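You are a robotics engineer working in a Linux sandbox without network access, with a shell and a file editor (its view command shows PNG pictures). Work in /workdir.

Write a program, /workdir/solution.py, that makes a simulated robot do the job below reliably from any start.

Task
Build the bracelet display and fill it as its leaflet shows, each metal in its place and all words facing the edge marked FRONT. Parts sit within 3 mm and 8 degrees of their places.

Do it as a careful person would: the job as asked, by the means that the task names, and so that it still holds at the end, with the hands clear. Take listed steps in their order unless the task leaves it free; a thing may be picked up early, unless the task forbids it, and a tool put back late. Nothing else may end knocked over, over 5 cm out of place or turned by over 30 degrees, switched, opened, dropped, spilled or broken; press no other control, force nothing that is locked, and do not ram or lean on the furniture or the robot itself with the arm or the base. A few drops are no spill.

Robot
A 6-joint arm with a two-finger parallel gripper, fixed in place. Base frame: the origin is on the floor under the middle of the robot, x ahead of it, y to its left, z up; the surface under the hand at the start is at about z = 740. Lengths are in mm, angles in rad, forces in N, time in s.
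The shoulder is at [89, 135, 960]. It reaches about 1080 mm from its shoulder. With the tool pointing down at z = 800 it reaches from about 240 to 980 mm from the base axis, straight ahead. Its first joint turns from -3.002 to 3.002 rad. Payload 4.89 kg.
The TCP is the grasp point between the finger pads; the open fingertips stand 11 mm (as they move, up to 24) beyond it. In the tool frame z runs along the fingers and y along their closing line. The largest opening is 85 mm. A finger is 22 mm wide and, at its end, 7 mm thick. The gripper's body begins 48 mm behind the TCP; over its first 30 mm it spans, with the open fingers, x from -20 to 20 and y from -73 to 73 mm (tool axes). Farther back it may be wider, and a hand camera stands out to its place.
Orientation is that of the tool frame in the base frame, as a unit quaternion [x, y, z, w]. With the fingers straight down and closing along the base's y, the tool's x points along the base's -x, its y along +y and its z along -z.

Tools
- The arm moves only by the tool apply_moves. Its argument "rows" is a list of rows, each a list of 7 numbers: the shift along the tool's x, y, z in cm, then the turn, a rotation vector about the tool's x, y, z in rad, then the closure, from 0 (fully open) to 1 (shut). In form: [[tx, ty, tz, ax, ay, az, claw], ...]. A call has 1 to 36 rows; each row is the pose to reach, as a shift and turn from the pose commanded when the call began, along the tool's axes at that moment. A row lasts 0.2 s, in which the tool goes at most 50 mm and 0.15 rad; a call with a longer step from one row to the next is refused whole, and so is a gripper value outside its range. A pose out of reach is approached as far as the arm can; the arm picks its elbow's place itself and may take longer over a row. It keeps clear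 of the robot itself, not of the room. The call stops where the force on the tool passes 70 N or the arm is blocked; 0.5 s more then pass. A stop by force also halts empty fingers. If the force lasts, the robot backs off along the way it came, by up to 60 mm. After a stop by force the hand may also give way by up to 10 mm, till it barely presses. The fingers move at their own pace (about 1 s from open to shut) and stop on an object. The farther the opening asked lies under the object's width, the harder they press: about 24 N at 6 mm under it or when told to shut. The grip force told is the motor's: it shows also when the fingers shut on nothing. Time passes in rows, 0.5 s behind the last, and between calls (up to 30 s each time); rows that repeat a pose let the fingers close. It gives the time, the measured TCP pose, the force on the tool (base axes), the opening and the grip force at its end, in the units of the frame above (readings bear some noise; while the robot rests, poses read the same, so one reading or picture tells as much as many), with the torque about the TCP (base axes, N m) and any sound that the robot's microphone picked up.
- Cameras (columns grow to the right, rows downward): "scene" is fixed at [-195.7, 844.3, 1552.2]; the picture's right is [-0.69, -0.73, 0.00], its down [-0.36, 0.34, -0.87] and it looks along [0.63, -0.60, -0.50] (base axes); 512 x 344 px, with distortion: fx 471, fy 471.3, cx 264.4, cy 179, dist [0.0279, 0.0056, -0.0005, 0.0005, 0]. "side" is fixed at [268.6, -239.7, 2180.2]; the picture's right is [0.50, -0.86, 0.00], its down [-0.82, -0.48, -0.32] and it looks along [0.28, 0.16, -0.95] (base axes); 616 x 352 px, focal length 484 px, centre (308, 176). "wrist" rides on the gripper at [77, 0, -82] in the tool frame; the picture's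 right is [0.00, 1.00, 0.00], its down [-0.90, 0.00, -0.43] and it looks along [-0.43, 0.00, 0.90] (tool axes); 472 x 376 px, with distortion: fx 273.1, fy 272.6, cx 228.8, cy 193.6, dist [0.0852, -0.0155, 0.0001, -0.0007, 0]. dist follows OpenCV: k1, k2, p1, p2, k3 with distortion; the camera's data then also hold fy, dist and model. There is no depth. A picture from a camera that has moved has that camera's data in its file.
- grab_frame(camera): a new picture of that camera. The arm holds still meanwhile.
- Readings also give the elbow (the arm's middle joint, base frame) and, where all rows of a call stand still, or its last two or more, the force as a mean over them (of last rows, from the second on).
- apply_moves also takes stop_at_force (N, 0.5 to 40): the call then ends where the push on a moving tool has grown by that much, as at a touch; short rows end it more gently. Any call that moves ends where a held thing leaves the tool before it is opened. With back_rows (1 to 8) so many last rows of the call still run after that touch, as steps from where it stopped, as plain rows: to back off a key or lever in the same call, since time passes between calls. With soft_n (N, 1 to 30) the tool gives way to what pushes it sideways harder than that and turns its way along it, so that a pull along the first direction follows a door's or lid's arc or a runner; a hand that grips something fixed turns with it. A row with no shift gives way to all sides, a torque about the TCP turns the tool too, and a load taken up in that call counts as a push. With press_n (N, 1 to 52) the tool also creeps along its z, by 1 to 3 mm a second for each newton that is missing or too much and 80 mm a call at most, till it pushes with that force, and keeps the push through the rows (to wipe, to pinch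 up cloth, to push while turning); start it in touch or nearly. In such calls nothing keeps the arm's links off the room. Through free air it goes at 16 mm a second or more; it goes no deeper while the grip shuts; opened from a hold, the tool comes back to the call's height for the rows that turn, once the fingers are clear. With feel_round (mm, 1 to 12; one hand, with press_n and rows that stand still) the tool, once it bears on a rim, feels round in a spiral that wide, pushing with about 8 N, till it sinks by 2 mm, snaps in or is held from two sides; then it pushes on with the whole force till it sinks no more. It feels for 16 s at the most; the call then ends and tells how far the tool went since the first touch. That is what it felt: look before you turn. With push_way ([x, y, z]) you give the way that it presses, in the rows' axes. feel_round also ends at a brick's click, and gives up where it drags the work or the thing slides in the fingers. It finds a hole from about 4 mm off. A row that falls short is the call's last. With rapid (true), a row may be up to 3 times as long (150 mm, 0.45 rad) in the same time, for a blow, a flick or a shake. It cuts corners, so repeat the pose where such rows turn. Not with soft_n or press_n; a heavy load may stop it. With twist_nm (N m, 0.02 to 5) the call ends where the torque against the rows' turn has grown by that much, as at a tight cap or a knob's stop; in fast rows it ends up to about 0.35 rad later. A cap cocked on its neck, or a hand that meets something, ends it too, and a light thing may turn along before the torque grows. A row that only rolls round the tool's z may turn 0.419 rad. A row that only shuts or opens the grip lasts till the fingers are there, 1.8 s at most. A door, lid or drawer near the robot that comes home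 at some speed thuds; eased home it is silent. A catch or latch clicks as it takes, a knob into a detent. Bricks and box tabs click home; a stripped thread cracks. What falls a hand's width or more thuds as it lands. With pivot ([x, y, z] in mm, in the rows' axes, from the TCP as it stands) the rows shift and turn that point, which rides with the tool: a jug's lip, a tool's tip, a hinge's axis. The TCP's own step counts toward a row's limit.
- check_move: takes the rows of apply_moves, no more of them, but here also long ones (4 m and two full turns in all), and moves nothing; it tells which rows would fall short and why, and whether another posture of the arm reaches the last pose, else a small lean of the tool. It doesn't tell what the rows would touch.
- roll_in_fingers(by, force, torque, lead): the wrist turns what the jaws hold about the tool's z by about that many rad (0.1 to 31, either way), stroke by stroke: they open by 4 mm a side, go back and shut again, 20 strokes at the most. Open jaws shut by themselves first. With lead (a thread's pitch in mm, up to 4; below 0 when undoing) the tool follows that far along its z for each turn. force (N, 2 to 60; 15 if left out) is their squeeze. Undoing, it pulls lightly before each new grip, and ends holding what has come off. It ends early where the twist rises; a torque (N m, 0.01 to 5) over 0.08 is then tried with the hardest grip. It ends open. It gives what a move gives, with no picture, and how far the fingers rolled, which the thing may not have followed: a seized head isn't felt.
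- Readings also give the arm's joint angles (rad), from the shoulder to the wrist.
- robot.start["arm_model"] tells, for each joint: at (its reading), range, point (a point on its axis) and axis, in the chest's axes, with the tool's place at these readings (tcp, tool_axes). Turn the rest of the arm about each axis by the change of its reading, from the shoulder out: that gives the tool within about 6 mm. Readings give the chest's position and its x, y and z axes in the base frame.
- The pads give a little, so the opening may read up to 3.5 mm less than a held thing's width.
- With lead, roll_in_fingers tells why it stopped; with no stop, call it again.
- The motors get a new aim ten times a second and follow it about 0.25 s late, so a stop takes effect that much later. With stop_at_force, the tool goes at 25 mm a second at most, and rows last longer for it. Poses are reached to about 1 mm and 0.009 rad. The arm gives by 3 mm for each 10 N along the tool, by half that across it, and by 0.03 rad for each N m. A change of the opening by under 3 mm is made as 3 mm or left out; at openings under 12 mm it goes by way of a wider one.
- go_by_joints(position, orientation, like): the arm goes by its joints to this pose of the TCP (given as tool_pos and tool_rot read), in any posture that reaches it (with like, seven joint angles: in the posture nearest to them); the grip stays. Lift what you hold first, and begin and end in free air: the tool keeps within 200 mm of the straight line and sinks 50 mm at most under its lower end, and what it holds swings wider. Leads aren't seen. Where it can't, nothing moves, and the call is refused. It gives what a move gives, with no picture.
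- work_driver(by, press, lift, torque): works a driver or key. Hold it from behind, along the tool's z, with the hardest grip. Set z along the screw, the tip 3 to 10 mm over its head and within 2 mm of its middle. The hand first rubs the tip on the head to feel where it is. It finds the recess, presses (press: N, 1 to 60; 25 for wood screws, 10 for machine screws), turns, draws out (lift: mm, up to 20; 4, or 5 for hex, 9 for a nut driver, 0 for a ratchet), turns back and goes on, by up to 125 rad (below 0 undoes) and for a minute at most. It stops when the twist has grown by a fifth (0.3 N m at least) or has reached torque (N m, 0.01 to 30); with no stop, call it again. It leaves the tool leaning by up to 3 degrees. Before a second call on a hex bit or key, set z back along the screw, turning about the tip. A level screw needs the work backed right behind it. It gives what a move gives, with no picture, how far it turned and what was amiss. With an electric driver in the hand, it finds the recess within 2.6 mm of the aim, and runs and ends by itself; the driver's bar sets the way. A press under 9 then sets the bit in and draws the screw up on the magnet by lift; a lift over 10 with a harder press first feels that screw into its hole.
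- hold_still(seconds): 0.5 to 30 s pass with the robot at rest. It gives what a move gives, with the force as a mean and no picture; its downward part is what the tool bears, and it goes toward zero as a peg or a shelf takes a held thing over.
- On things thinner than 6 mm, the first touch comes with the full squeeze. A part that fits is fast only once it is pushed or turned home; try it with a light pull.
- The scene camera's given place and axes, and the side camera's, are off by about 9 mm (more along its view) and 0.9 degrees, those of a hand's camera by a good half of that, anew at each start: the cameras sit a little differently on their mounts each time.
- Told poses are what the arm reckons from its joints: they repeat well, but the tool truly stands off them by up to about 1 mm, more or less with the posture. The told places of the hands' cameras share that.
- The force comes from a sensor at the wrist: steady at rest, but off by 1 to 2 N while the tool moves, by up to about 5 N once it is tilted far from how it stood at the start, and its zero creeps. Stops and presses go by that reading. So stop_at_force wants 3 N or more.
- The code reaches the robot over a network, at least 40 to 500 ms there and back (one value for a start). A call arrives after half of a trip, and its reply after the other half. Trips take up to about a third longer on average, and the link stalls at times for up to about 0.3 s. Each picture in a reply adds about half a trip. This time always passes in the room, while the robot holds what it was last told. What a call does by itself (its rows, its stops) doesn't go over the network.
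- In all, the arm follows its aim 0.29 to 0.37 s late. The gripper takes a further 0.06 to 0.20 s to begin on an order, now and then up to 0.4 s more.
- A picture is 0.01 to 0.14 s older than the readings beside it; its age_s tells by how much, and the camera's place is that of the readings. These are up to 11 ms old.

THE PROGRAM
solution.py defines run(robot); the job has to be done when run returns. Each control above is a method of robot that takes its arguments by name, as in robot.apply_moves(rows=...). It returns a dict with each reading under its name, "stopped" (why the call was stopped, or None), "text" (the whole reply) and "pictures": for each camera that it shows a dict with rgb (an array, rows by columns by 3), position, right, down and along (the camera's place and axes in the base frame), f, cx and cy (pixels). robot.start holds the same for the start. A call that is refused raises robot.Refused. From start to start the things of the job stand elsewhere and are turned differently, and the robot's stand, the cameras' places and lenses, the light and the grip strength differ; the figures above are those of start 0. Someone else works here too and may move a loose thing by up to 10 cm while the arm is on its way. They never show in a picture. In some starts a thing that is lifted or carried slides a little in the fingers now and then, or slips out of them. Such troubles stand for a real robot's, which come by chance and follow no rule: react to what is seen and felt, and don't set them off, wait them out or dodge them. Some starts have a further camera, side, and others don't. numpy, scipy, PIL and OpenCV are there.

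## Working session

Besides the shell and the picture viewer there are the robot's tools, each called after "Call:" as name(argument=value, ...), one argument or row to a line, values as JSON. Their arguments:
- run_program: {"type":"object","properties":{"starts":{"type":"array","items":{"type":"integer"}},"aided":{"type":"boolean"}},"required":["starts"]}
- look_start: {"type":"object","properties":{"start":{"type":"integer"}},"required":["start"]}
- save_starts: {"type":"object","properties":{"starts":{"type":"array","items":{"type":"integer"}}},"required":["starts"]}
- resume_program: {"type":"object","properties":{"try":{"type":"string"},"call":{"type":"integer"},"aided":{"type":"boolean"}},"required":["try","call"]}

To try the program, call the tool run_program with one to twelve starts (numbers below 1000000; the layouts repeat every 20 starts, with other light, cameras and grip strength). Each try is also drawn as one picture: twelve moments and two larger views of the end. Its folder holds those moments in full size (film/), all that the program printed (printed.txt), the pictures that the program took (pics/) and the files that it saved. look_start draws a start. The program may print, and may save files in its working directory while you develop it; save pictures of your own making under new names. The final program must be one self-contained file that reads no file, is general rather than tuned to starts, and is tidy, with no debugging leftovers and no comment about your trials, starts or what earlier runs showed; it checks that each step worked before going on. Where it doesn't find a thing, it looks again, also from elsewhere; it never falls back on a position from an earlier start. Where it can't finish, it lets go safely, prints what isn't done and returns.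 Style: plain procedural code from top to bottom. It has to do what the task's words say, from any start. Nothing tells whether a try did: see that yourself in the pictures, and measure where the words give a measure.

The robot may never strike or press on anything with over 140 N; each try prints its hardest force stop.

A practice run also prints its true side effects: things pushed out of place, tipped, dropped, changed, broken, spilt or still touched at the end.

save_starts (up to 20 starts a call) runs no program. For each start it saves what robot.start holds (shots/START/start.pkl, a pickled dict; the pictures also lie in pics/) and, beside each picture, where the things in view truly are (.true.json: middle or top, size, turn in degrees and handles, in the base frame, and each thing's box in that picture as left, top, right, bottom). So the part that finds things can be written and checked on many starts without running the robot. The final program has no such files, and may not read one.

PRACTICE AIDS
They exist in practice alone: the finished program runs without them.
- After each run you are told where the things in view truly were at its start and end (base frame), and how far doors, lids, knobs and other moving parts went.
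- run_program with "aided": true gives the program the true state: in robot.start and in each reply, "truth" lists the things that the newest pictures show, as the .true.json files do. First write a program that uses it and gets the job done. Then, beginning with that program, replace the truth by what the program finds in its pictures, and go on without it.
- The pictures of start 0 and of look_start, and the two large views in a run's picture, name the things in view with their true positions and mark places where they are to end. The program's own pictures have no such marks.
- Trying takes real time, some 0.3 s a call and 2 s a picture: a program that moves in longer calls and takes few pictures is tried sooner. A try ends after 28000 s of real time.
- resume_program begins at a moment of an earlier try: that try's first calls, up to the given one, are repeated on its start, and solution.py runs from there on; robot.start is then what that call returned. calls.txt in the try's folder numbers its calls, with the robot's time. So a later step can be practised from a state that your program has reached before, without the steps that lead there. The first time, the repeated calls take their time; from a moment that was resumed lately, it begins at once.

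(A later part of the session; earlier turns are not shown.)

```bash
cd /workdir/dev; cat s4_fit.py s5_move.py
```

```text
# ---------------------------------------------------------------- fitting shapes to pictures

def leeway(x, y, z, about_x, about_y, about_z):
    """How far a part is expected to be off a guess, along and about the axes."""
    return np.r_[x, y, z, np.radians([about_x, about_y, about_z])]


LYING = leeway(15, 15, 0.3, 0.05, 0.05, 15)
LEVEL = leeway(15, 15, 8, 0.05, 0.05, 15)
LOOSE = leeway(15, 15, 8, 10, 10, 15)
SEATED = leeway(2, 2, 0.3, 0.1, 0.1, 3)


def fit_motion(bodies, views, guess, spread, others=()):
    """The motion that lays (shape, pose) pairs on the edges in the views; `spread` holds in the frame `guess`."""
    frame, stiffness = guess, np.diag(3.0 / spread ** 2)
    for reach in (9, 6, 4, 3, 2, 2):
        moved = [(shape, frame @ inverse(guess) @ T) for shape, T in bodies]
        matrix, vector = stiffness.copy(), stiffness @ to_step(inverse(frame) @ guess)
        for i, (shape, T) in enumerate(moved):
            for view in views:
                miss, weights, trust, slopes, _ = edge_equations(
                    view, shape, T, [*moved[:i], *moved[i + 1:], *others], reach, frame)
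                matrix += slopes.T @ (slopes * (weights * trust)[:, None])
                vector += slopes.T @ (weights * trust * miss)
        frame = frame @ from_step(np.linalg.solve(matrix, vector))
    return frame @ inverse(guess)


def agreement(kind, views, T, others=()):
    """The share of the part's outline, at pose T, that the views confirm."""
    found, total = 0.0, 0.0
    for view in views:
        _, weights, trust, _, _ = edge_equations(view, SHAPES[kind], T, others, 2.5, T)
        found, total = found + weights @ trust, total + weights.sum()
    return found / max(total, 0.3 * len(SHAPES[kind]["edges"]))


def weakest_agreement(kind, views, T, others):
    """The agreement in the direction that is confirmed least, which a single line in the pictures can't raise."""
    sums = np.zeros(2)
    for view in views:
        _, weights, trust, _, slopes = edge_equations(view, SHAPES[kind], T, others, 2.5, T)
        normals = slopes[:, :2] / np.linalg.norm(slopes[:, :2], axis=1)[:, None]
        sums += [np.linalg.eigvalsh(normals.T @ (normals * each[:, None]))[0] for each in (weights * trust, weights)]
    return sums[0] / max(sums[1], 0.2 * len(SHAPES[kind]["edges"]))


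def fit(kind, views, tiers, others=(), frame=None, margin=0.05):
    """A part's pose and its agreement with the views.

    Each tier holds guesses and their leeway; a later tier has to agree better by the margin to be believed.
    """
    best = None, -1.0
    for guesses, spread in tiers:
        poses = [fit_motion([(SHAPES[kind], T)], views, pose(*T[:3, 3]) if frame is None else frame, spread, others) @ T
                 for T in guesses]
        found = max(((T, agreement(kind, views, T, others)) for T in poses), key=lambda pair: pair[1], default=best)
        if found[1] > best[1] + margin:
            best = found
    return best


def calibrate(views, guess):
    """Finds how the wrist camera really sits on the hand; returns the plinth's pose and its agreement.

    The plinth is fitted to each view alone, then to all these fits at once, and last to all the edges.
    """
    spread = np.r_[leeway(30, 30, 0.03, 0.02, 0.02, 10), leeway(5, 5, 7, 0.7, 0.7, 0.7)]
    corners, state["mount"] = patch((-135, 135), (-95, 95), PLINTH_HEIGHT, 100), np.eye(4)
    guesses, targets = [shifted(guess, *shift) for shift in patch((-21, 21), (-21, 21), 0, 8)], []
    for view in views:
        T, _ = fit("plinth", [view], [(guesses, leeway(15, 15, 8, 1, 1, 3))])
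        targets.append(project(view, transform(T, corners)))

    def misses(step):
        state["mount"], points = from_step(step[6:]), transform(guess @ from_step(step[:6]), corners)
        in_views = [(project(view, points)[0] - pixels)[inside] for view, (pixels, inside) in zip(views, targets)]
        return np.r_[np.vstack(in_views).ravel(), step / spread]

    step = least_squares(misses, np.zeros(12), x_scale=spread, loss="soft_l1").x
    T, state["mount"], prior = guess @ from_step(step[:6]), from_step(step[6:]), np.diag(0.3 / spread ** 2)
    for reach in (4, 3, 3, 2, 2, 2):
        matrix, vector = prior.copy(), prior @ np.r_[to_step(inverse(T) @ guess), -to_step(state["mount"])]
        for view in views:
            miss, weights, trust, by_part, by_camera = edge_equations(view, SHAPES["plinth"], T, (), reach, T)
            slopes = np.c_[by_part, by_camera]
            matrix += slopes.T @ (slopes * (weights * trust)[:, None])
            vector += slopes.T @ (weights * trust * miss)
        step = np.linalg.solve(matrix, vector)
        T, state["mount"] = T @ from_step(step[:6]), state["mount"] @ from_step(step[6:])
    return T, agreement("plinth", views, T)


def colours_at(views, T, points, others=()):
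    """The colours that the views show at these points of a part."""
    places, colours = transform(T, points), [np.zeros((0, 3))]
    for view in views:
        pixels, inside = project(view, places)
        colours.append(sample(view["image"], pixels)[inside & ~blocked(view, places, others)])
    return np.vstack(colours)


# ---------------------------------------------------------------- searching the table

TURNS = {"plinth": range(0, 180, 2), "board": range(0, 180, 2), "side": range(0, 360, 3), "step": range(0, 180, 2),
         "sign": range(0, 180, 2), "former": range(0, 180, 15), "cuff": range(0, 360, 15)}


def aim_of(view):
    """The point of the table in the middle of a view."""
    camera = camera_of(view)
    return camera[:3, 3] + camera[:3, 2] * (TABLE - camera[2, 3]) / camera[2, 2]


def gripper_mask(view):
    mask = np.zeros(view["image"].shape[:2], np.uint8)
    if view["tool"] is not None:
        for box in gripper_boxes(view["opening"]):
            pixels = project(view, transform(view["tool"], corners_of(box[None])))[0]
            cv2.fillConvexPoly(mask, cv2.convexHull(np.int32(np.clip(pixels, -9999, 9999))), 1)
    return mask.astype(np.float32)


def edge_maps(view, x, y, z):
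    """The picture as seen from above on a grid at height z, as one map of edges for each 15 degrees."""
    pixels, inside = project(view, np.stack([x, y, np.full(x.shape, z)], -1))
    seen = cv2.erode(np.uint8(inside & (sample(gripper_mask(view), pixels) < 0.5)), np.ones((3, 3))) > 0
    image = np.log(cv2.GaussianBlur(sample(view["image"], pixels), (0, 0), 0.5) + 6)
    dx, dy = (cv2.Sobel(image, -1, *order) / 4 for order in ((1, 0), (0, 1)))
    xx, xy, yy = ((a * b).sum(-1) for a, b in ((dx, dx), (dx, dy), (dy, dy)))
    change = np.sqrt(xx + yy)
    ridge = np.maximum(change - cv2.GaussianBlur(change, (0, 0), 1.5), 0)
    clearness, maps = sample(view["interest"], pixels) * ridge ** 2 / (ridge ** 2 + 0.05 ** 2), []
    for angle in np.radians(np.arange(0, 360, 30)):
        aligned = np.maximum((xx - yy) * np.cos(angle) + 2 * xy * np.sin(angle), 0) / (xx + yy + 1e-9)
        response = cv2.GaussianBlur(np.float32(clearness * aligned ** 3), (0, 0), 0.9)
        maps.append(np.where(seen, np.minimum(1.6 * response, 1), 0.15))
    return np.float32(maps)


def search(view, kind, radius, rests, count, cell=2.0, turns=None):
    """The likeliest poses, with their scores, for a part near the middle of a view.

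    Each of `rests` is a height over the table and a way of lying, which is tried at every place and turn.
    """
    shape, centre = SHAPES[kind], aim_of(view)
    open_view = {**view, "told": camera_of(view), "tool": None, "held": []}
    pad = int(max(np.hypot(*transform(rest, shape["edges"][:, :3]).T[:2]).max() for rest in rests) / cell) + 2
    ticks = np.arange(-int(radius / cell) - pad, int(radius / cell) + pad + 1) * cell
    x, y = np.meshgrid(centre[0] + ticks, centre[1] + ticks)
    size, maps, found = len(ticks) - 2 * pad, {}, []
    for rest in rests:
        best, best_yaw = np.zeros((size, size), np.float32), np.zeros((size, size))
        for yaw in TURNS[kind] if turns is None else turns:
            T = pose(*centre, yaw) @ rest
            rows, _, _, weights = visible_edges(open_view, shape, T)
            places, ways = transform(T, rows[:, :3]) - centre, rows[:, 3:6] @ T[:3, :3].T
            keep = np.flatnonzero((weights > 0.25) & (np.abs(ways[:, 2]) < 0.5))
            keep, score = keep[::len(keep) // 70 + 1], np.zeros((size, size), np.float32)
            for place, way in zip(places[keep], ways[keep]):
                height, (i, j) = 3 * round(place[2] / 3), np.rint(place[:2] / cell).astype(int) + pad
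                if height not in maps:
                    maps[height] = edge_maps(view, x, y, TABLE + height)
                score += maps[height][round(bearing(way) / 15 + 6) % 12, j:j + size, i:i + size]
            score /= max(len(keep), 20)
            best_yaw[score > best] = yaw
            best = np.maximum(best, score)
        peaks = np.argwhere(best >= cv2.dilate(best, np.ones((int(24 / cell) | 1,) * 2)))
        found += [(best[j, i], pose(x[j + pad, i + pad], y[j + pad, i + pad], TABLE, best_yaw[j, i]) @ rest)
                  for j, i in peaks[np.argsort(-best[tuple(peaks.T)])[:count]]]
    return sorted(found, key=lambda pair: -pair[0])


def tint_of(colours):
    """The logarithms of red over green and of blue over green."""
    logs = np.log(colours + 2)
    return logs[..., [0, 2]] - logs[..., [1]]


def brightness(colours):
    return np.log(colours.mean(-1) + 4)


def bareness(colours):
    """How much colours are like that of the bare table, from 0 to 1."""
    return np.exp(-np.sum((tint_of(colours) - state["table_tint"]) ** 2, -1) / 0.2 ** 2)


def likeness(colours, colour):
    """How much colours are like this one, from 0 to 1."""
    return np.exp(-np.sum((tint_of(colours) - tint_of(colour)) ** 2, -1) / 0.3 ** 2
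                  - (brightness(colours) - brightness(colour)) ** 2 / 1.2 ** 2)


def measure_at(views, points, measure):
    """A measure of the colour at each point, as a mean over the views; not a number where none shows it."""
    total, count = 0.0, 0
    for view in views:
        pixels, inside = project(view, points)
        inside &= sample(gripper_mask(view), pixels) < 0.5
        total, count = total + inside * measure(sample(view["image"], pixels)), count + inside
    return np.where(count > 0, total / np.maximum(count, 1), np.nan)


def border(views, guess, measure, length, along, across):
    """The straight border on the table, near the x axis of `guess`, over which a measure rises most towards +y.

    Returns the rise and the pose of the border's middle.
    """
    x, y = np.meshgrid(np.arange(-along - length / 2, along + length / 2, 5.0), np.arange(-across, across, 3.0))
    found = []
    for turn in np.arange(-25, 25, 0.5):
        T = guess @ pose(yaw=turn)
        values = measure_at(views, transform(T, np.stack([x, y, 0 * x], -1)), measure)
        rise = cv2.blur(np.nan_to_num(values[4:] - values[:-4]), (int(length / 5), 3), borderType=cv2.BORDER_CONSTANT)
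        row, column = np.unravel_index(rise.argmax(), rise.shape)
        found.append((rise.max(), T @ pose(x[0, column], y[row + 2, 0])))
    return max(found, key=lambda pair: pair[0])


# ---------------------------------------------------------------- the arm's reach
# The hand frame is the tool frame turned upright: z up, y along the closing line, the camera at -x.

UPRIGHT = np.diag([-1.0, 1.0, -1.0, 1.0])
CAMERA_IN_HAND = np.array([-77.0, 0.0, 80.0])
SHOULDER = np.array([60.0, 0.0, 960.0])
ROLL_LIMIT = 168.0
JOINT_RADIUS = 68.0


def arm_of(hand):
    """The wrist's centre, the level axes of the arm's plane, and the way from the forearm to the wrist."""
    wrist = transform(hand, [0, 0, 242])
    x, y, _ = wrist - SHOULDER
    angle = np.arctan2(y, x) - np.arcsin(min(133 / np.hypot(x, y), 1))
    out, left = np.array([np.cos(angle), np.sin(angle), 0]), np.array([-np.sin(angle), np.cos(angle), 0])
    link = np.cross(left, hand[:3, 2])
    return wrist, out, left, link / np.linalg.norm(link)


def roll_of(hand):
    """How far the last joint is from the middle of its range."""
    link = arm_of(hand)[3]
    return -np.degrees(np.arctan2(link @ hand[:3, 1], link @ hand[:3, 0]))


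def stretch(hand):
    """How far the pose lies beyond the arm's reach; below zero it is within."""
    wrist, out, _, link = arm_of(hand)
    way = wrist - 100 * link - SHOULDER
    return np.hypot(way @ out, way[2]) - 812


def cramp(hand):
    """How far the pose lies too near the robot's base; below zero it is far enough."""
    return 295 - np.hypot(*(arm_of(hand)[0] - SHOULDER)[:2])


def hand_boxes(opening):
    """Boxes that hold the gripper and its camera, in the hand frame."""
    fingers = np.sort(gripper_boxes(opening) * [-1, 1, -1], axis=1)
    return np.concatenate([fingers, [[[-42, -45, 78], [42, 45, 200]], [[-102, -28, 62], [0, 28, 200]]]])


def joints_of(hand):
    """The middles of the wrist's housings and of the forearm's end."""
    wrist, _, left, link = arm_of(hand)
    return np.array([wrist, wrist - 100 * link, wrist - 100 * link - 127 * left])


def arm_room(hand, points):
    """The distance from the wrist and the forearm to these points and to the table."""
    joints = joints_of(hand)
    return min(cdist(joints, points).min(), joints[:, 2].min() - TABLE) - JOINT_RADIUS


def wall_room(hand, opening):
    """The distance from the hand, the wrist and the forearm to the wall."""
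    if state["wall"] is None:
        return np.inf
    back = inverse(state["wall"])
    return min(transform(back, joints_of(hand))[:, 1].min() - JOINT_RADIUS,
               transform(back @ hand, corners_of(hand_boxes(opening)))[:, 1].min())


def within_reach(hand):
    """The pose itself, or the nearest one that the arm can take and that keeps off the wall."""
    hand = shifted(hand, *transform(pose(yaw=bearing(arm_of(hand)[0] - SHOULDER)), [max(cramp(hand), 0), 0, 0]))
    roll = roll_of(hand)
    hand = hand @ pose(yaw=np.clip(roll, -ROLL_LIMIT, ROLL_LIMIT) - roll)
    while wall_room(hand, state["opening"]) < 20:
        hand = shifted(hand, *(4 * state["wall"][:3, 1]))
    while stretch(hand) > 0:
        hand = shifted(hand, *(-4 * arm_of(hand)[1]))
    return hand


def between(start, end, share):
    """A pose on the straight way, turned so that the last joint stays in its range."""
    leans = [to_step(inverse(levelled(T)) @ T) for T in (start, end)]
    lean = from_step(leans[0] + share * (leans[1] - leans[0]))
    place = start[:3, 3] + share * (end[:3, 3] - start[:3, 3])
    about = roll_of(end) - roll_of(start) + wrap(bearing(arm_of(end)[1]) - bearing(arm_of(start)[1]))
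    turn = about + wrap(yaw_of(end) - yaw_of(start) - about)
    return pose(*place, yaw_of(start) + share * turn) @ lean


# ---------------------------------------------------------------- keeping clear

def all_but(*parts):
    return [other for other in state["parts"] if not any(other is part for part in parts)]


def obstacles(*left_out):
    """Points on everything known that stands on the table."""
    clouds = [transform(part["pose"], SHAPES[part["kind"]]["points"]) for part in all_but(state["held"], *left_out)]
    return np.vstack([state["leaflet"], *clouds])


def room_round(T, boxes, points, upward=1.0):
    """How far the boxes at pose T, and the space over them, are from the points and the table.

    Distances up and down count `upward` times.
    """
    local = transform(inverse(T), points)
    corners = corners_of(boxes)
    near = ((local > corners.min(0) - 50) & (local < corners.max(0) + [50, 50, np.inf])).all(1)
    local = local[near][:, None, :]
    outside = np.maximum((boxes[:, 0] - local) * [1, 1, upward], (local - boxes[:, 1]) * [1, 1, 0]).clip(0)
    over_table = upward * (transform(T, corners)[:, 2].min() - TABLE)
    return min(np.linalg.norm(outside, axis=-1).min(initial=50.0), over_table)


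def clearance(hand, points):
    """How much room the hand and what it holds have at a pose."""
    room = min(room_round(hand, hand_boxes(state["opening"]), points), arm_room(hand, points))
    if state["held"]:
        frame = levelled(hand)
        held = transform(inverse(frame) @ hand @ state["in_hand"], SHAPES[state["held"]["kind"]]["points"])
        room = min(room, room_round(frame, np.array([[held.min(0), held.max(0)]]), points))
    return room


def lift_needed(hand, room, points):
    """How far a pose has to be raised to have this much room."""
    low, high = 0.0, 0.0 if clearance(hand, points) >= room else max(TABLE + 390 - hand[2, 3], 0)
    while high - low > 3:
        middle = (low + high) / 2
        low, high = (low, middle) if clearance(shifted(hand, z=middle), points) >= room else (middle, high)
    return high


def raised(hand, room):
    hand = within_reach(hand)
    return within_reach(shifted(hand, z=lift_needed(hand, room, obstacles())))


# ---------------------------------------------------------------- moving

def note(reply):
    """Keeps the readings of a reply."""
    tool = np.eye(4)
    tool[:3, :3] = Rotation.from_quat(reply["tool_rot"]).as_matrix()
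    tool[:3, 3] = reply["tool_pos"]
    state.update(hand=tool @ UPRIGHT, opening=reply["grip_width"], stopped=reply["stopped"])


def send(robot, poses, **options):
    """Drives the hand through these poses, one row each; tells whether nothing stopped it."""
    back = inverse(state["hand"] @ UPRIGHT)
    steps = [to_step(back @ T @ UPRIGHT) for T in poses]
    rows = [[*map(float, step[:3] / 10), *map(float, step[3:]), state["claw"]] for step in steps]
    try:
        note(robot.apply_moves(rows=rows, **options))
    except robot.Refused as refusal:
        print(f"A move was refused: {refusal}")
        state["stopped"] = None
        return False
    part = state["held"]
    if part:
        part["pose"] = part["last_held"] = state["hand"] @ state["in_hand"]
        if state["opening"] < 0.6 * state["width"] or "left the tool" in str(state["stopped"]):
            print(f"The {part['kind']} slipped out of the fingers.")
            part["fallen"], state["held"] = True, None
            return False
    return not state["stopped"]


def rows_between(start, end, pace):
    """How many rows the way between two poses takes at full pace."""
    return max(apart(start, end)[0] / pace, 8 * apart(start, between(start, end, 1 / 8))[1] / 6.0, 0.01)


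def follow(robot, path, pace):
    """Moves the hand along a path, starting and ending gently; tells whether nothing stopped it."""
    path = [state["hand"], *path]
    marks = np.cumsum([0, *(rows_between(start, end, pace) for start, end in zip(path, path[1:]))])
    count = int(np.ceil(1.6 * marks[-1]))
    shares = 0.5 - 0.5 * np.cos(np.pi * np.arange(1, count + 1) / count)
    places = np.interp(shares * marks[-1], marks, np.arange(len(path))).clip(0, len(path) - 1.000001)
    poses = [between(path[int(place)], path[int(place) + 1], place % 1) for place in places]
    return all(send(robot, poses[first:first + 36]) for first in range(0, count, 36))


def move(robot, goal, pace=30.0):
    return follow(robot, [goal], pace)


def settle(robot, goal):
    """Brings the hand to a pose as closely as the arm allows."""
    for _ in range(3):
        if not move(robot, goal, 15.0):
            return False
        miss = to_step(inverse(goal) @ state["hand"])
        if np.hypot(miss[0], miss[1]) < 0.3 and np.abs(miss[3:]).max() < 0.003:
            break
    return True


def creep(robot, goal, stride, force):
    """Moves in short rows until the goal or a touch; tells whether it got there untouched."""
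    start = state["hand"]
    count = int(np.clip(np.ceil(apart(start, goal)[0] / stride), 1, 36))
    return send(robot, [between(start, goal, (i + 1) / count) for i in range(count)], stop_at_force=force)


def travel(robot, goal):
    """Takes the hand to a pose, over whatever stands in the way but no higher than that asks for."""
    start, points = state["hand"], obstacles()
    shares = np.linspace(0, 1, int(rows_between(start, goal, 20.0)) + 2)
    room = 20.0 if len(shares) > 8 else min(20.0, clearance(start, points) - 1, clearance(goal, points) - 1)
    path = [within_reach(between(start, goal, share)) for share in shares]
    needs = np.array([T[2, 3] + lift_needed(T, room, points) for T in path])
    steps = np.abs(np.arange(len(path))[:, None] - np.arange(len(path)))
    heights = (needs - 20.0 * (steps - 1).clip(0)).max(1) if len(path) > 8 else np.full(len(path), needs.max())
    heights = np.minimum(np.maximum.accumulate(heights), np.maximum.accumulate(heights[::-1])[::-1])
    path = [within_reach(shifted(T, z=height - T[2, 3])) for T, height in zip(path, heights)]
    if max(apart(T, between(start, goal, share))[0] for T, share in zip(path, shares)) < 1:
        return move(robot, goal)
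    return move(robot, path[0]) and follow(robot, path[1:], 35.0) and move(robot, goal)


def grip(robot, opening):
    state["claw"] = float(np.clip(1 - opening / 85.3, 0, 1))
    send(robot, [state["hand"]])


# ---------------------------------------------------------------- looking

def look(robot):
    """A new view from the wrist camera."""
    view = make_view(robot.grab_frame(camera="wrist")["pictures"]["wrist"], np.eye(4), state["opening"])
    view["tool"] = view["told"] @ state["tool_in_camera"]
    state["hand"] = view["tool"] @ UPRIGHT
    if state["held"]:
        view["held"] = [(SHAPES[state["held"]["kind"]], state["hand"] @ state["in_hand"])]
    return view


def view_from(robot, hand):
    travel(robot, hand)
    return look(robot)


def viewpoint(target, yaw, distance, lean):
    """The hand pose from which the camera has a point in clear view at this distance."""
    hand = pose(yaw=yaw, pitch=-lean)
    sight = hand[:3, :3] @ pose(pitch=-14)[:3, :3] @ [0, 0, -distance]
    return raised(shifted(hand, *(target - sight - transform(hand, CAMERA_IN_HAND))), 40)


def views_round(robot, centre, spots):
    """Views of spots round a point, each as (away from the robot, to its left, turn, distance, lean)."""
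    frame = pose(*centre[:2], max(centre[2], TABLE + PLINTH_HEIGHT), bearing(centre))
    return [view_from(robot, viewpoint(transform(frame, [x, y, 0]), yaw_of(frame) + turn, distance, lean))
            for x, y, turn, distance, lean in spots]
```

```bash
cd /workdir/dev; cat s6_find.py
```

```text
# ---------------------------------------------------------------- finding the parts

COUNT = {"board": 1, "side": 2, "step": 2, "sign": 1, "former": 6, "cuff": 6}
# The heights over the table at which each kind is laid out.
LAID_OUT = {"board": (0,), "side": (24,), "step": (18,), "sign": (12,), "former": (0, 8), "cuff": (0, 8)}
# The ways in which a part can be put down on level ground, upright first. A step is laid flat from its end.
RESTS = {"side": [pose(z=13), pose(z=5, pitch=90), pose(z=5, pitch=-90)],
         "step": [pose(), pose(z=118.6, pitch=-68), pose(z=16, roll=180)],
         "former": [pose(), pose(z=20.1, roll=90), pose(z=20.1, roll=-90), pose(z=26, roll=180)],
         "cuff": [pose(), pose(z=23.2, roll=90), pose(z=19.5, roll=-90), pose(z=15, roll=180)]}
# The pitches and rolls at which a fallen part is looked for.
LEANS = {"side": [(0, 0), (0, 15), (0, -15), *((way * pitch, 0) for pitch in (20, 45, 70, 90) for way in (1, -1))],
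         "step": [(0, 0), *((way * pitch, turn * roll) for way in (1, -1) for turn in (1, -1)
                                      for pitch, roll in ((10, 0), (20, 0), (0, 25), (0, 55), (0, 90), (12, 25)))],
         "sign": [(0, roll) for roll in (0, 45, -45, 90, -90)],
         "former": [(30, 0), (60, 0), *((0, roll) for roll in (0, 30, 60, 90, 135, 180))],
         "cuff": [(30, 0), (-30, 0), (65, 0), (-65, 0), *((0, roll) for roll in (0, 30, -30, 60, -60, 90, -90))]}
# The heights over the table on which it may have come to rest.
LEVELS = (0, 8, 20, 40, 53, 66, 79, 89, 102, 115)
# Up to which turn, and in which steps.
FALLEN_TURNS = {"side": (360, 4), "step": (180, 3), "sign": (360, 3), "former": (360, 15), "cuff": (360, 15)}
# The turns that put a part upside down where it is.
FLIPS = {"step": pose(z=STEP_THICKNESS, roll=180), "former": pose(z=21.6, roll=180),
         "cuff": pose(z=15, pitch=180), "sign": pose(z=44.2, pitch=180)}
SIGN_TURNS = [flip @ pose(yaw=yaw) for flip in (pose(), FLIPS["sign"]) for yaw in (0, 180)]
# The agreement from which on a part counts as found.
CONFIRMED = {"board": 0.45, "side": 0.42, "step": 0.38, "sign": 0.4, "former": 0.33, "cuff": 0.28}
# Points inside those kinds of parts that have a colour of their own.
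INSIDE = {"former": patch((-17, 17), (-7, 7), 13, 5), "step": patch((-100, 100), (-18, 18), 4.5, 9),
          "sign": transform(pose(roll=90), patch((-100, 100), (6, 38), 0, 8)),
          "side": transform(pose(pitch=-90), patch((5, 55), (0, 80), 0, 8))}
# How the viewpoints are moved from one survey of the table to the next.
SURVEY_SHIFTS = ((0, 0), (-80, 60), (60, 30))
# How each metal tints what it mirrors.
TINTS = {"aluminium": (0.0, 0.0), "brass": (0.47, -1.2), "copper": (0.85, -0.62)}
# What is stamped on the cuffs of each metal.
WORDS = {"aluminium": "be kind", "brass": "courage", "copper": "blessed"}


def parts_of(kind):
    return [part for part in state["parts"] if part["kind"] == kind]


def display():
    """The plinth and what has been put in place on it."""
    return [part for part in state["parts"] if part["placed"]]


def bodies_of(parts):
    return [(SHAPES[part["kind"]], part["pose"]) for part in parts]


def hiding(*parts):
    """The other known parts, which may hide these."""
    return bodies_of(all_but(state["held"], *parts))


def lettering(views, T, points):
    """How much the brightness varies over these points of a part, as it does where words stand."""
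    colours = colours_at(views, T, points)
    return np.std(brightness(colours)) if len(colours) > 30 else 0.0


def sign_faces(views, T):
    """Straightened pictures of the front of a sign at pose T, from the views that show it."""
    x, z = np.meshgrid(np.arange(-90, 91, 1.5), np.arange(35, 8, -1))
    front, faces = transform(T, np.stack([x, np.full(x.shape, -1.9), z], -1)), []
    for view in views:
        (pixels, inside), eye = project(view, front), transform(inverse(T), camera_of(view)[:3, 3])
        if eye[1] < -0.3 * np.linalg.norm(eye) and inside.mean() > 0.7:
            faces.append(brightness(sample(view["image"], pixels)))
    return faces


def sign_words(views, T):
    """The clearest picture of the strip on which the words of a sign at pose T stand."""
    return max((face[5:-5, 4:-4] for face in sign_faces(views, T)), key=np.std, default=np.zeros((1, 1)))


def strokes_of(image):
    return cv2.GaussianBlur(image, (0, 0), 0.7) - cv2.GaussianBlur(image, (0, 0), 3, sigmaY=0.5)


def word_match(word, view, T):
    """How well the wall of a cuff at pose T, unrolled, matches this word written the right way up."""
    canvas = np.zeros((108, 600), np.uint8)
    for place, letter in zip(300 + 58 * (np.arange(len(word)) - len(word) // 2), word):
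        width = cv2.getTextSize(letter, cv2.FONT_HERSHEY_SIMPLEX, 2, 1)[0][0]
        cv2.putText(canvas, letter, (int(place + 1 - width / 2), 76), cv2.FONT_HERSHEY_SIMPLEX, 2, 255, 6)
    written = cv2.GaussianBlur(cv2.resize(np.float32(canvas), (161, 41), interpolation=cv2.INTER_AREA), (0, 0), 1.4)
    wall = [oval_edges(30.7, 23.2, z, np.linspace(210, 330, 161), [])[:, :3] for z in np.linspace(14, 1, 41)]
    seen = brightness(sample(view["image"], project(view, transform(T, wall))[0]))
    return np.abs(cv2.matchTemplate(strokes_of(seen)[2:-2, 17:-17], strokes_of(written)[7:-7, 22:-22],
                                    cv2.TM_CCOEFF_NORMED)).max()


def tints_of(cuff, views):
    """Compares the colours on a cuff's wall with those of the ground that the wall mirrors."""
    T, rows, tints = cuff["pose"], oval_edges(29.8, 22.3, 7.5, np.linspace(130, 410, 57), [(1, 0)]), []
    for view in views:
        to_eye = transform(inverse(T), camera_of(view)[:3, 3]) - rows[:, :3]
        slant = (to_eye * rows[:, 6:9]).sum(1) / np.linalg.norm(to_eye, axis=1)
        out, seen, both = np.sign(slant)[:, None] * rows[:, 6:9], np.abs(slant) > 0.25, []
        for points in (transform(T, rows[:, :3] + out), transform(T, rows[:, :3] + 9 * out - [0, 0, 7.5])):
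            pixels, inside = project(view, points)
            seen &= inside & ~blocked(view, points, hiding(cuff))
            both.append(tint_of(sample(view["image"], pixels)))
        tints.append((both[0] - both[1])[seen])
    return np.vstack(tints)


def name_metals(seen, views):
    """Adds what the views show of these cuffs' colours, and shares the metals out, two cuffs to each.

    The cuffs just seen count most, and those in place keep their metal.
    """
    def misfit(cuff, metal):
        weight = min(len(cuff["tints"]) / 20, 1) * (1 + any(cuff is one for one in seen))
        return (weight * np.sum((np.median(cuff["tints"], axis=0) - TINTS[metal]) ** 2)
                + 100 * (cuff["placed"] and cuff["metal"] != metal))
    for cuff in seen:
        if tilt_of(cuff["pose"]) < 25 and cuff["pose"][2, 3] < TABLE + 14:
            cuff["tints"] = np.vstack([cuff["tints"], tints_of(cuff, views)])
    cuffs, metals = parts_of("cuff"), 2 * list(TINTS)
    if cuffs:
        for i, j in zip(*linear_sum_assignment([[misfit(cuff, metal) for metal in metals] for cuff in cuffs])):
            cuffs[i]["metal"] = metals[j]


def middle_of(kind, T):
    return transform(T, [0, 0, SHAPES[kind]["points"][:, 2].max() / 2])


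def has_space(kind, T, play):
    """Whether a part at this pose keeps out of the table, the leaflet and the known parts."""
    points, middle = transform(T, SHAPES[kind]["points"][::3]), middle_of(kind, T)
    depths = [TABLE - points[:, 2].min()]
    for shape, other in hiding():
        local = transform(inverse(other), points)[:, None]
        depths.append(np.minimum(local - shape["boxes"][:, 0], shape["boxes"][:, 1] - local).min(-1).max(initial=0))
    return (max(depths) < play and cdist([middle[:2]], state["leaflet"][:, :2]).min() > 10
            and all(np.linalg.norm(middle - middle_of(kind, twin["pose"])) > 12 for twin in parts_of(kind)))


def is_steady(kind, T, play):
    """Whether a part at this pose has its weight over the places where it touches the table and the known parts."""
    points = transform(T, SHAPES[kind]["points"])
    near = obstacles()
    near = near[((near > points.min(0) - 15) & (near < points.max(0) + 15)).all(1)]
    gaps = np.minimum(points[:, 2] - TABLE, cdist(points, near).min(1, initial=99) - 3)
    touching = np.float32(points[gaps < play, :2])
    middle = tuple(map(float, points.mean(0)[:2]))
    return len(touching) > 0 and cv2.pointPolygonTest(cv2.convexHull(touching), middle, True) > -3 * play


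def looks_right(kind, views, T):
    """Whether a part can lie at this pose, and the colours there suit its kind: a former is dark, the sign isn't wooden."""
    if kind == "board":
        return apart(T, display()[0]["pose"])[0] > 200
    if kind in ("former", "sign"):
        colours = colours_at(views, T, INSIDE[kind], hiding())
        if len(colours) < 10:
            return False
        colour = np.median(colours, axis=0)
        if colour[0] > 0.45 * state["plinth_red"] and (kind == "former" or tint_of(colour)[0] > state["table_tint"][0] + 0.35):
            return False
    return has_space(kind, T, 4)


def stands_apart(kind, T):
    """Whether no known part has its middle at, over or under that of a part at this pose."""
    return kind == "board" or all(
        np.hypot(*(middle_of(kind, T) - middle_of(other["kind"], other["pose"]))[:2]) > (30 if kind == other["kind"] else 22)
        for other in all_but(*parts_of("board"), *parts_of("tray")))


def fit_loose(kind, views, guess, others):
    """Fits a loose part: lying as laid out if it may be, else level at any height, or else anyhow."""
    laid_out = [pose(*guess[:2, 3], TABLE + height, yaw_of(guess)) for height in LAID_OUT[kind]
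                if abs(guess[2, 3] - TABLE - height) < 12 and tilt_of(guess) < 25]
    level = [levelled(guess)] if tilt_of(guess) < 25 and not laid_out else []
    return fit(kind, views, [(laid_out, LYING), (level, LEVEL), ([guess], LOOSE)], others)


def nudged(kind, T):
    """Poses that are tipped or shifted a little from this one, to all sides."""
    about = pose(*middle_of(kind, T))
    return [about @ pose(yaw=turn) @ nudge @ pose(yaw=-turn) @ inverse(about) @ T
            for turn in range(0, 360, 45) for nudge in (pose(pitch=6), pose(z=3, pitch=15), pose(8, 0, 6), pose(8, 0, -6))]


def add_part(kind, T, views):
    part = {"kind": kind, "pose": T, "last_held": T, "metal": None, "tints": np.zeros((1, 2)),
            "placed": False, "handled": False, "fallen": False, "failed": []}
    if kind in INSIDE:
        part["colour"] = np.median(colours_at(views, T, INSIDE[kind]), axis=0)
    if kind == "sign":
        part["pose"] = max(T, T @ pose(yaw=180), key=lambda turned: sign_words(views, turned).std())
        part["words"] = strokes_of(sign_words(views, part["pose"]))
    state["parts"].append(part)


def refit(part, views):
    """Fits a part anew; tells whether the views confirm it."""
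    kind = part["kind"]
    if part["placed"]:
        T, score = fit(kind, views, [([part["pose"]], SEATED), ([part["pose"]], LOOSE)], hiding(part))
    else:
        T, score = fit_loose(kind, views, part["pose"], hiding(part))
        while score < 0.48:
            near, better = fit(kind, views, [(nudged(kind, T), LOOSE)], hiding(part))
            if better < max(score, CONFIRMED[kind]) + 0.07:
                break
            T, score = fit_loose(kind, views, near, hiding(part))[0], better
    show(f"  refit {kind} {score:.2f}", T, part["pose"])
    if score > CONFIRMED[kind] - 0.08:
        part["pose"] = T
    return score > CONFIRMED[kind] - 0.08


def discover(kind, views):
    """Adds the parts of a kind that the views show lying as laid out, and that aren't known yet."""
    fits = []
    for view in views:
        for _, guess in search(view, kind, 1.1 * (camera_of(view)[2, 3] - TABLE), [pose(z=np.mean(LAID_OUT[kind]))], 8):
            if not any(apart(guess, T)[0] < 8 and score > CONFIRMED[kind] + 0.1 for T, score in fits):
                fits.append(fit_loose(kind, views, guess, hiding()))
    for T, score in sorted(fits, key=lambda pair: -pair[1]):
        blank = kind == "sign" and max(sign_words(views, T @ pose(yaw=yaw)).std() for yaw in (0, 180)) < 0.45
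        if (score > CONFIRMED[kind] and len(parts_of(kind)) < COUNT[kind]
                and not blank and stands_apart(kind, T) and looks_right(kind, views, T)):
            add_part(kind, T, views)
            refit(state["parts"][-1], views)
            show(f"found {kind} {score:.2f}", T)


def way_up_merit(part, views, T):
    """How well a pose suits a step's pegs, a former's socket and bevel, or the words on a cuff or the sign."""
    kind, others = part["kind"], hiding(part)
    around = [(SHAPES[kind], T), *others]
    if kind == "step":
        return agreement("pegs", views, T, around) + 0.2 * (tilt_of(T) > 120)
    if kind == "former":
        return agreement(kind, views, T, others) + 0.3 * agreement("socket", views, T, around) + 0.08 * (tilt_of(T) < 60)
    if kind == "cuff":
        return sum(max(word_match(WORDS[part["metal"]], view, T), 0.45) for view in views) + 0.04 * (tilt_of(T) < 60)
    matches = [cv2.matchTemplate(strokes_of(face), part["words"], cv2.TM_CCOEFF_NORMED) for face in sign_faces(views, T)]
    return sum(match.max() - 0.4 for match in matches) - apart(T, part["last_held"])[1] / 2000


def tell_way_up(part, views):
    """Chooses among the poses in which a part has much the same outline."""
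    kind, T = part["kind"], part["pose"]
    if kind in FLIPS:
        poses = [T @ turn for turn in (SIGN_TURNS if kind == "sign" else (pose(), FLIPS[kind]))]
        if kind == "former":
            poses[1], _ = fit(kind, views, [(poses[1:], LOOSE)], hiding(part))
        part["pose"] = max(poses, key=lambda turned: way_up_merit(part, views, turned))
        show(f"  way up {tilt_of(part['pose']):.0f} " + " ".join(f"{way_up_merit(part, views, X):.2f}" for X in poses))


def in_sight(part, views):
    """Whether the views together show nearly all of a part."""
    points = transform(part["pose"], SHAPES[part["kind"]]["edges"][::4, :3])
    return np.any([project(view, points)[1] & ~blocked(view, points, hiding(part)) for view in views], axis=0).mean() > 0.8


def follow_tray(views):
    """Keeps track of the tray by the sign that stands in it."""
    guesses = [pose(*sign["pose"][:2, 3], TABLE, yaw_of(sign["pose"])) @ pose(y=-35)
               for sign in parts_of("sign") if not sign["handled"]]
    known = parts_of("tray")
    T, score = fit("tray", views, [(guesses + [tray["pose"] for tray in known], LYING)], hiding(*known))
    if score > 0.25 or (guesses and not known):
        state["parts"] = all_but(*known)
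        add_part("tray", T, views)
    show(f"  tray {score:.2f}", T)


def take_stock(views, kinds):
    """Forgets the loose parts that are gone from their places, and adds those that are new."""
    for kind in kinds:
        for part in parts_of(kind):
            if not part["placed"] and in_sight(part, views) and not refit(part, views):
                if part["handled"]:
                    part["fallen"] = True
                else:
                    state["parts"] = all_but(part)
        if len(parts_of(kind)) < COUNT[kind]:
            discover(kind, views)
    name_metals(parts_of("cuff"), views)
    if "sign" in kinds:
        follow_tray(views)
    show("  metals " + " ".join(f"{c['metal'][:2]}{np.round(np.median(c['tints'], axis=0), 2)}" for c in parts_of("cuff")))


def find_plinth(robot):
    """Finds the plinth and its FRONT, and calibrates the wrist camera on it; tells whether that worked."""
    for _ in range(4):
        scene = make_view(robot.grab_frame(camera="scene")["pictures"]["scene"])
        score, T = search(scene, "plinth", 700, [pose()], 1, 4.0)[0]
        view = views_round(robot, T[:3, 3], [(0, 0, 0, 370, 0)])[0] if score > 0.45 else look(robot)
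        _, T = search(view, "plinth", 400, [pose()], 1, 3.0)[0]
        views = [view, *views_round(robot, T[:3, 3], [(0, -60, 0, 300, 25), (0, -170, 0, 330, 0), (0, -50, -110, 230, 0),
                                                      (-40, 0, 0, 190, 0), (0, 50, 90, 230, 0), (0, 170, 0, 330, 0)])]
        T, score = calibrate(views, T)
        if score > 0.62:
            front = patch((-22, 22), (-90, -80), PLINTH_HEIGHT, 1.5)
            add_part("plinth", max(T, T @ pose(yaw=180), key=lambda turned: lettering(views, turned, front)), views)
            state["parts"][0]["placed"], state["table"] = True, pose(*T[:3, 3], bearing(T[:, 3]))
            state["plinth_red"] = np.median(colours_at(views, T, patch((-90, 90), (-70, 70), PLINTH_HEIGHT, 20))[:, 0])
            ground = colours_at(views, state["table"], patch((-220, -150), (-120, 120), 0, 10))
            state["table_tint"] = np.median(tint_of(ground), axis=0)
            show(f"plinth {score:.2f}", state["parts"][0]["pose"])
            return True
    return False


def find_surroundings(robot):
    """Finds the wall at the table's right edge and the leaflet behind the plinth, to keep off them."""
    centre, views = state["table"][:3, 3], []
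    for spots in ([(20, 0, 0, 400, 10), (-20, -280, -10, 440, 0)], [(0, -300, -60, 400, 0), (60, 80, 0, 400, 0)]):
        views += views_round(robot, centre, spots)
        wall_rise, wall = border(views[1:], state["table"] @ pose(y=-570), bareness, 400, 80, 180)
        card_rise, card = border(views, state["table"] @ pose(220, yaw=-90), brightness, 410, 130, 110)
        if wall_rise > 0.3 and card_rise > 0.8:
            break
    if wall_rise > 0.3:
        state["wall"], state["table"] = wall, pose(*centre, yaw_of(wall))
    if card_rise > 0.8:
        state["leaflet"] = transform(card @ pose(roll=59), patch((-220, 220), (0, 330), 0, 12))
    show(f"wall {wall_rise:.2f} leaflet {card_rise:.2f}", wall)


def look_in_front(robot):
    """Looks at the table between the display and the robot, where parts can be put down."""
    state["front_views"] = views_round(robot, transform(state["table"], [-220, 0, 0]), [(0, 0, 0, 380, 0)])


def survey(robot, shift):
    """Takes stock of the parts to the left and right of the plinth, from viewpoints moved by `shift`."""
    centre = transform(state["table"], [*shift, 0])
    views = views_round(robot, centre, [(x, y, 0, 260, 0) for x, y in (
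        (130, -210), (130, -370), (-10, -370), (-150, -370), (-150, -210), (-10, -210))])
    take_stock(views, ("board", "former", "cuff"))
    views = views_round(robot, centre, [(-90, 290, 0, 350, 0), (-30, 350, 30, 300, 15), (80, 300, -30, 300, 0)])
    take_stock(views, ("side", "step", "sign"))


def views_near(robot, place, kind, spread):
    distance = 250 if kind in ("former", "cuff") else 340
    return views_round(robot, place, [(-spread, -spread, 0, distance, 0), (-spread, spread, 0, distance, 10),
                                      (spread, spread / 2, 0, distance, 0), (spread, -spread, 0, distance, 0)])


def views_from_behind(robot):
    """Views of the back of the plinth that reach under the upper step."""
    plinth = display()[0]["pose"]
    return [view_from(robot, viewpoint(transform(plinth, [x, 40, 25]), yaw_of(plinth) - 90, 240, lean))
            for x, lean in ((50, 10), (50, 35), (-50, 35), (-50, 10))]


def read_words(robot, part):
    """Looks at the words on a cuff or the sign, if they run about level, to tell which way up it is."""
    upright = min(part["pose"], part["pose"] @ FLIPS[part["kind"]], key=tilt_of)
    spots = ((-14, 50, 32), (0, 62, 32), (14, 50, 32)) if part["kind"] == "cuff" else ((0, 30, 130), (180, 30, 130))
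    if tilt_of(upright) < 35:
        grip(robot, 85)
        views = [view_from(robot, raised(levelled(upright) @ pose(yaw=turn) @ pose(0, -away, height, 90), 12))
                 for turn, away, height in spots]
        refit(part, views)
        tell_way_up(part, views)


def look_round(robot, part):
    """Takes stock of the parts near one that wasn't as expected."""
    views = views_near(robot, part["pose"][:3, 3], part["kind"], 60)
    take_stock(views, ("board", "former", "cuff") if part["kind"] in ("former", "cuff") else ("side", "step", "sign"))


def narrowed(view, part):
    """The view with an interest only in edges that border on a part's colour and belong to no known part."""
    interest = np.ones(view["image"].shape[:2], np.uint8)
    if "colour" in part:
        similar = likeness(view["image"], part["colour"]) * (1 - bareness(view["image"])) > 0.3
        interest = cv2.dilate(cv2.morphologyEx(np.uint8(similar), cv2.MORPH_OPEN, np.ones((2, 2))), np.ones((9, 9)))
    for other in state["parts"]:
        _, pixels, normals, _ = visible_edges(view, SHAPES[other["kind"]], other["pose"], hiding(other))
        along = 2.5 * normals[:, ::-1] * [1, -1]
        cv2.polylines(interest, np.int32(np.rint(np.stack([pixels - along, pixels + along], 1))), False, 0, 2)
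    return {**view, "interest": np.float32(interest)}


def fallen_guesses(part, views, radius):
    """Poses at which the views suggest a fallen part: the two likeliest of each view for each height and lean."""
    kind, start = part["kind"], part["last_held"]
    top = max(start[2, 3] - TABLE + 15, 30)
    leans = [pose(pitch=pitch, roll=roll) @ pose(*-middle_of(kind, pose())) for pitch, roll in sorted(set(LEANS[kind]))]
    rests = [shifted(T, z=height - transform(T, SHAPES[kind]["points"])[:, 2].min())
             for T in leans for height in LEVELS if height < (30 if kind == "side" else top)]
    guesses = [shifted(start, z=-drop) for drop in np.arange(0, top, 8)]
    for view in views:
        taken = Counter()
        for score, T in search(view, kind, radius, rests, 8, 3.0, range(0, *FALLEN_TURNS[kind])):
            rest = tuple(T[2].round(2))
            if score > 0.28 and taken[rest] < 2 and is_steady(kind, T, 7) and has_space(kind, T, 9):
                taken[rest] += 1
                if np.abs((np.array(guesses) - T) * [40, 40, 40, 1]).max((1, 2)).min() > 7:
                    guesses.append(T)
    return guesses


def fallen_poses(part, views, radius, guesses=()):
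    """The likely poses of a fallen part in these views with their merits, the best first."""
    kind, narrow, rated = part["kind"], [narrowed(view, part) for view in views], []

    def rate(guess):
        T, score = fit(kind, narrow, [([guess], LOOSE)], hiding())
        if score > 0.15 and looks_right(kind, views, T):
            doubt = np.hypot(*(T - part["last_held"])[:2, 3]) / 3000 + 0.25 * (not is_steady(kind, T, 4))
            rated.append((T, np.mean([weakest_agreement(kind, seen, T, hiding()) for seen in (views, narrow)]) - doubt))
            rated.sort(key=lambda pair: -pair[1])
    for guess in [*guesses, *fallen_guesses(part, narrow, radius)]:
        rate(guess)
    for guess in [near for T, _ in rated[:3] for near in nudged(kind, T)]:
        rate(guess)
    return rated


def hunt(robot, part):
    """Looks for a part that has fallen, and at what it may have hit: near by, behind the display, and farther off.

    The two likeliest finds of each round are checked in new views from round them.
    """
    kind, place, state["parts"] = part["kind"], part["last_held"][:3, 3] - [0, 0, 25], all_but(part)
    move(robot, within_reach(shifted(state["hand"], z=80)))
    grip(robot, 85)
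    best, enough, checked = CONFIRMED[kind] - 0.1, CONFIRMED[kind] + 0.08, []
    for turn, spread in enumerate((60, None, 120, 190), 1):
        views = views_near(robot, place, kind, spread) if spread else views_from_behind(robot)
        follow_display(views)
        for other in all_but(*display(), *parts_of("board"), *parts_of("tray")):
            if in_sight(other, views):
                refit(other, views)
        for guess, merit in fallen_poses(part, views, 240):
            middle = middle_of(kind, guess)
            if best < enough and merit > 0.15 and len(checked) < 2 * turn and np.all(cdist([middle], checked or [SHOULDER]) > 40):
                checked.append(middle)
                show(f"hunt wide {merit:.2f}", guess)
                near = views_near(robot, middle, kind, 50) + ([] if spread else views)
                T, merit = next(iter(fallen_poses(part, near, 130, [guess])), (None, 0))
                show(f"hunt {merit:.2f}", T)
                if merit > best:
                    best = merit
                    part.update(pose=T, fallen=False, failed=[], tints=np.median(part["tints"], axis=0)[None])
                    tell_way_up(part, near)
        if best >= enough:
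            break
    if not part["fallen"]:
        state["parts"].append(part)


def follow_display(views):
    """Moves the plinth and all that is on it to where the views show them; tells whether they do."""
    parts = display()
    motion = fit_motion(bodies_of(parts), views, parts[0]["pose"], LYING, hiding(*parts))
    score = max(agreement(part["kind"], views, motion @ part["pose"], hiding(part)) for part in parts)
    show(f"  display {score:.2f}", motion @ parts[0]["pose"], parts[0]["pose"])
    if score > 0.25:
        for part in parts:
            part["pose"] = motion @ part["pose"]
    return score > 0.25


def find_display(robot):
    """Looks for the display from higher up, in case it has been moved."""
    plinth = display()[0]["pose"]
    views = views_near(robot, plinth[:3, 3], "plinth", 50)
    guesses = [T for view in views for _, T in search(view, "plinth", 220, [pose()], 2, 3.0)]
    T, score = fit("plinth", views, [([plinth], LYING), (guesses, LYING)])
    T = min(T, T @ pose(yaw=180), key=lambda turned: apart(plinth, turned)[1])
    if score > 0.35:
        for part in display():
            part["pose"] = T @ inverse(plinth) @ part["pose"]
    return follow_display(views)
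```

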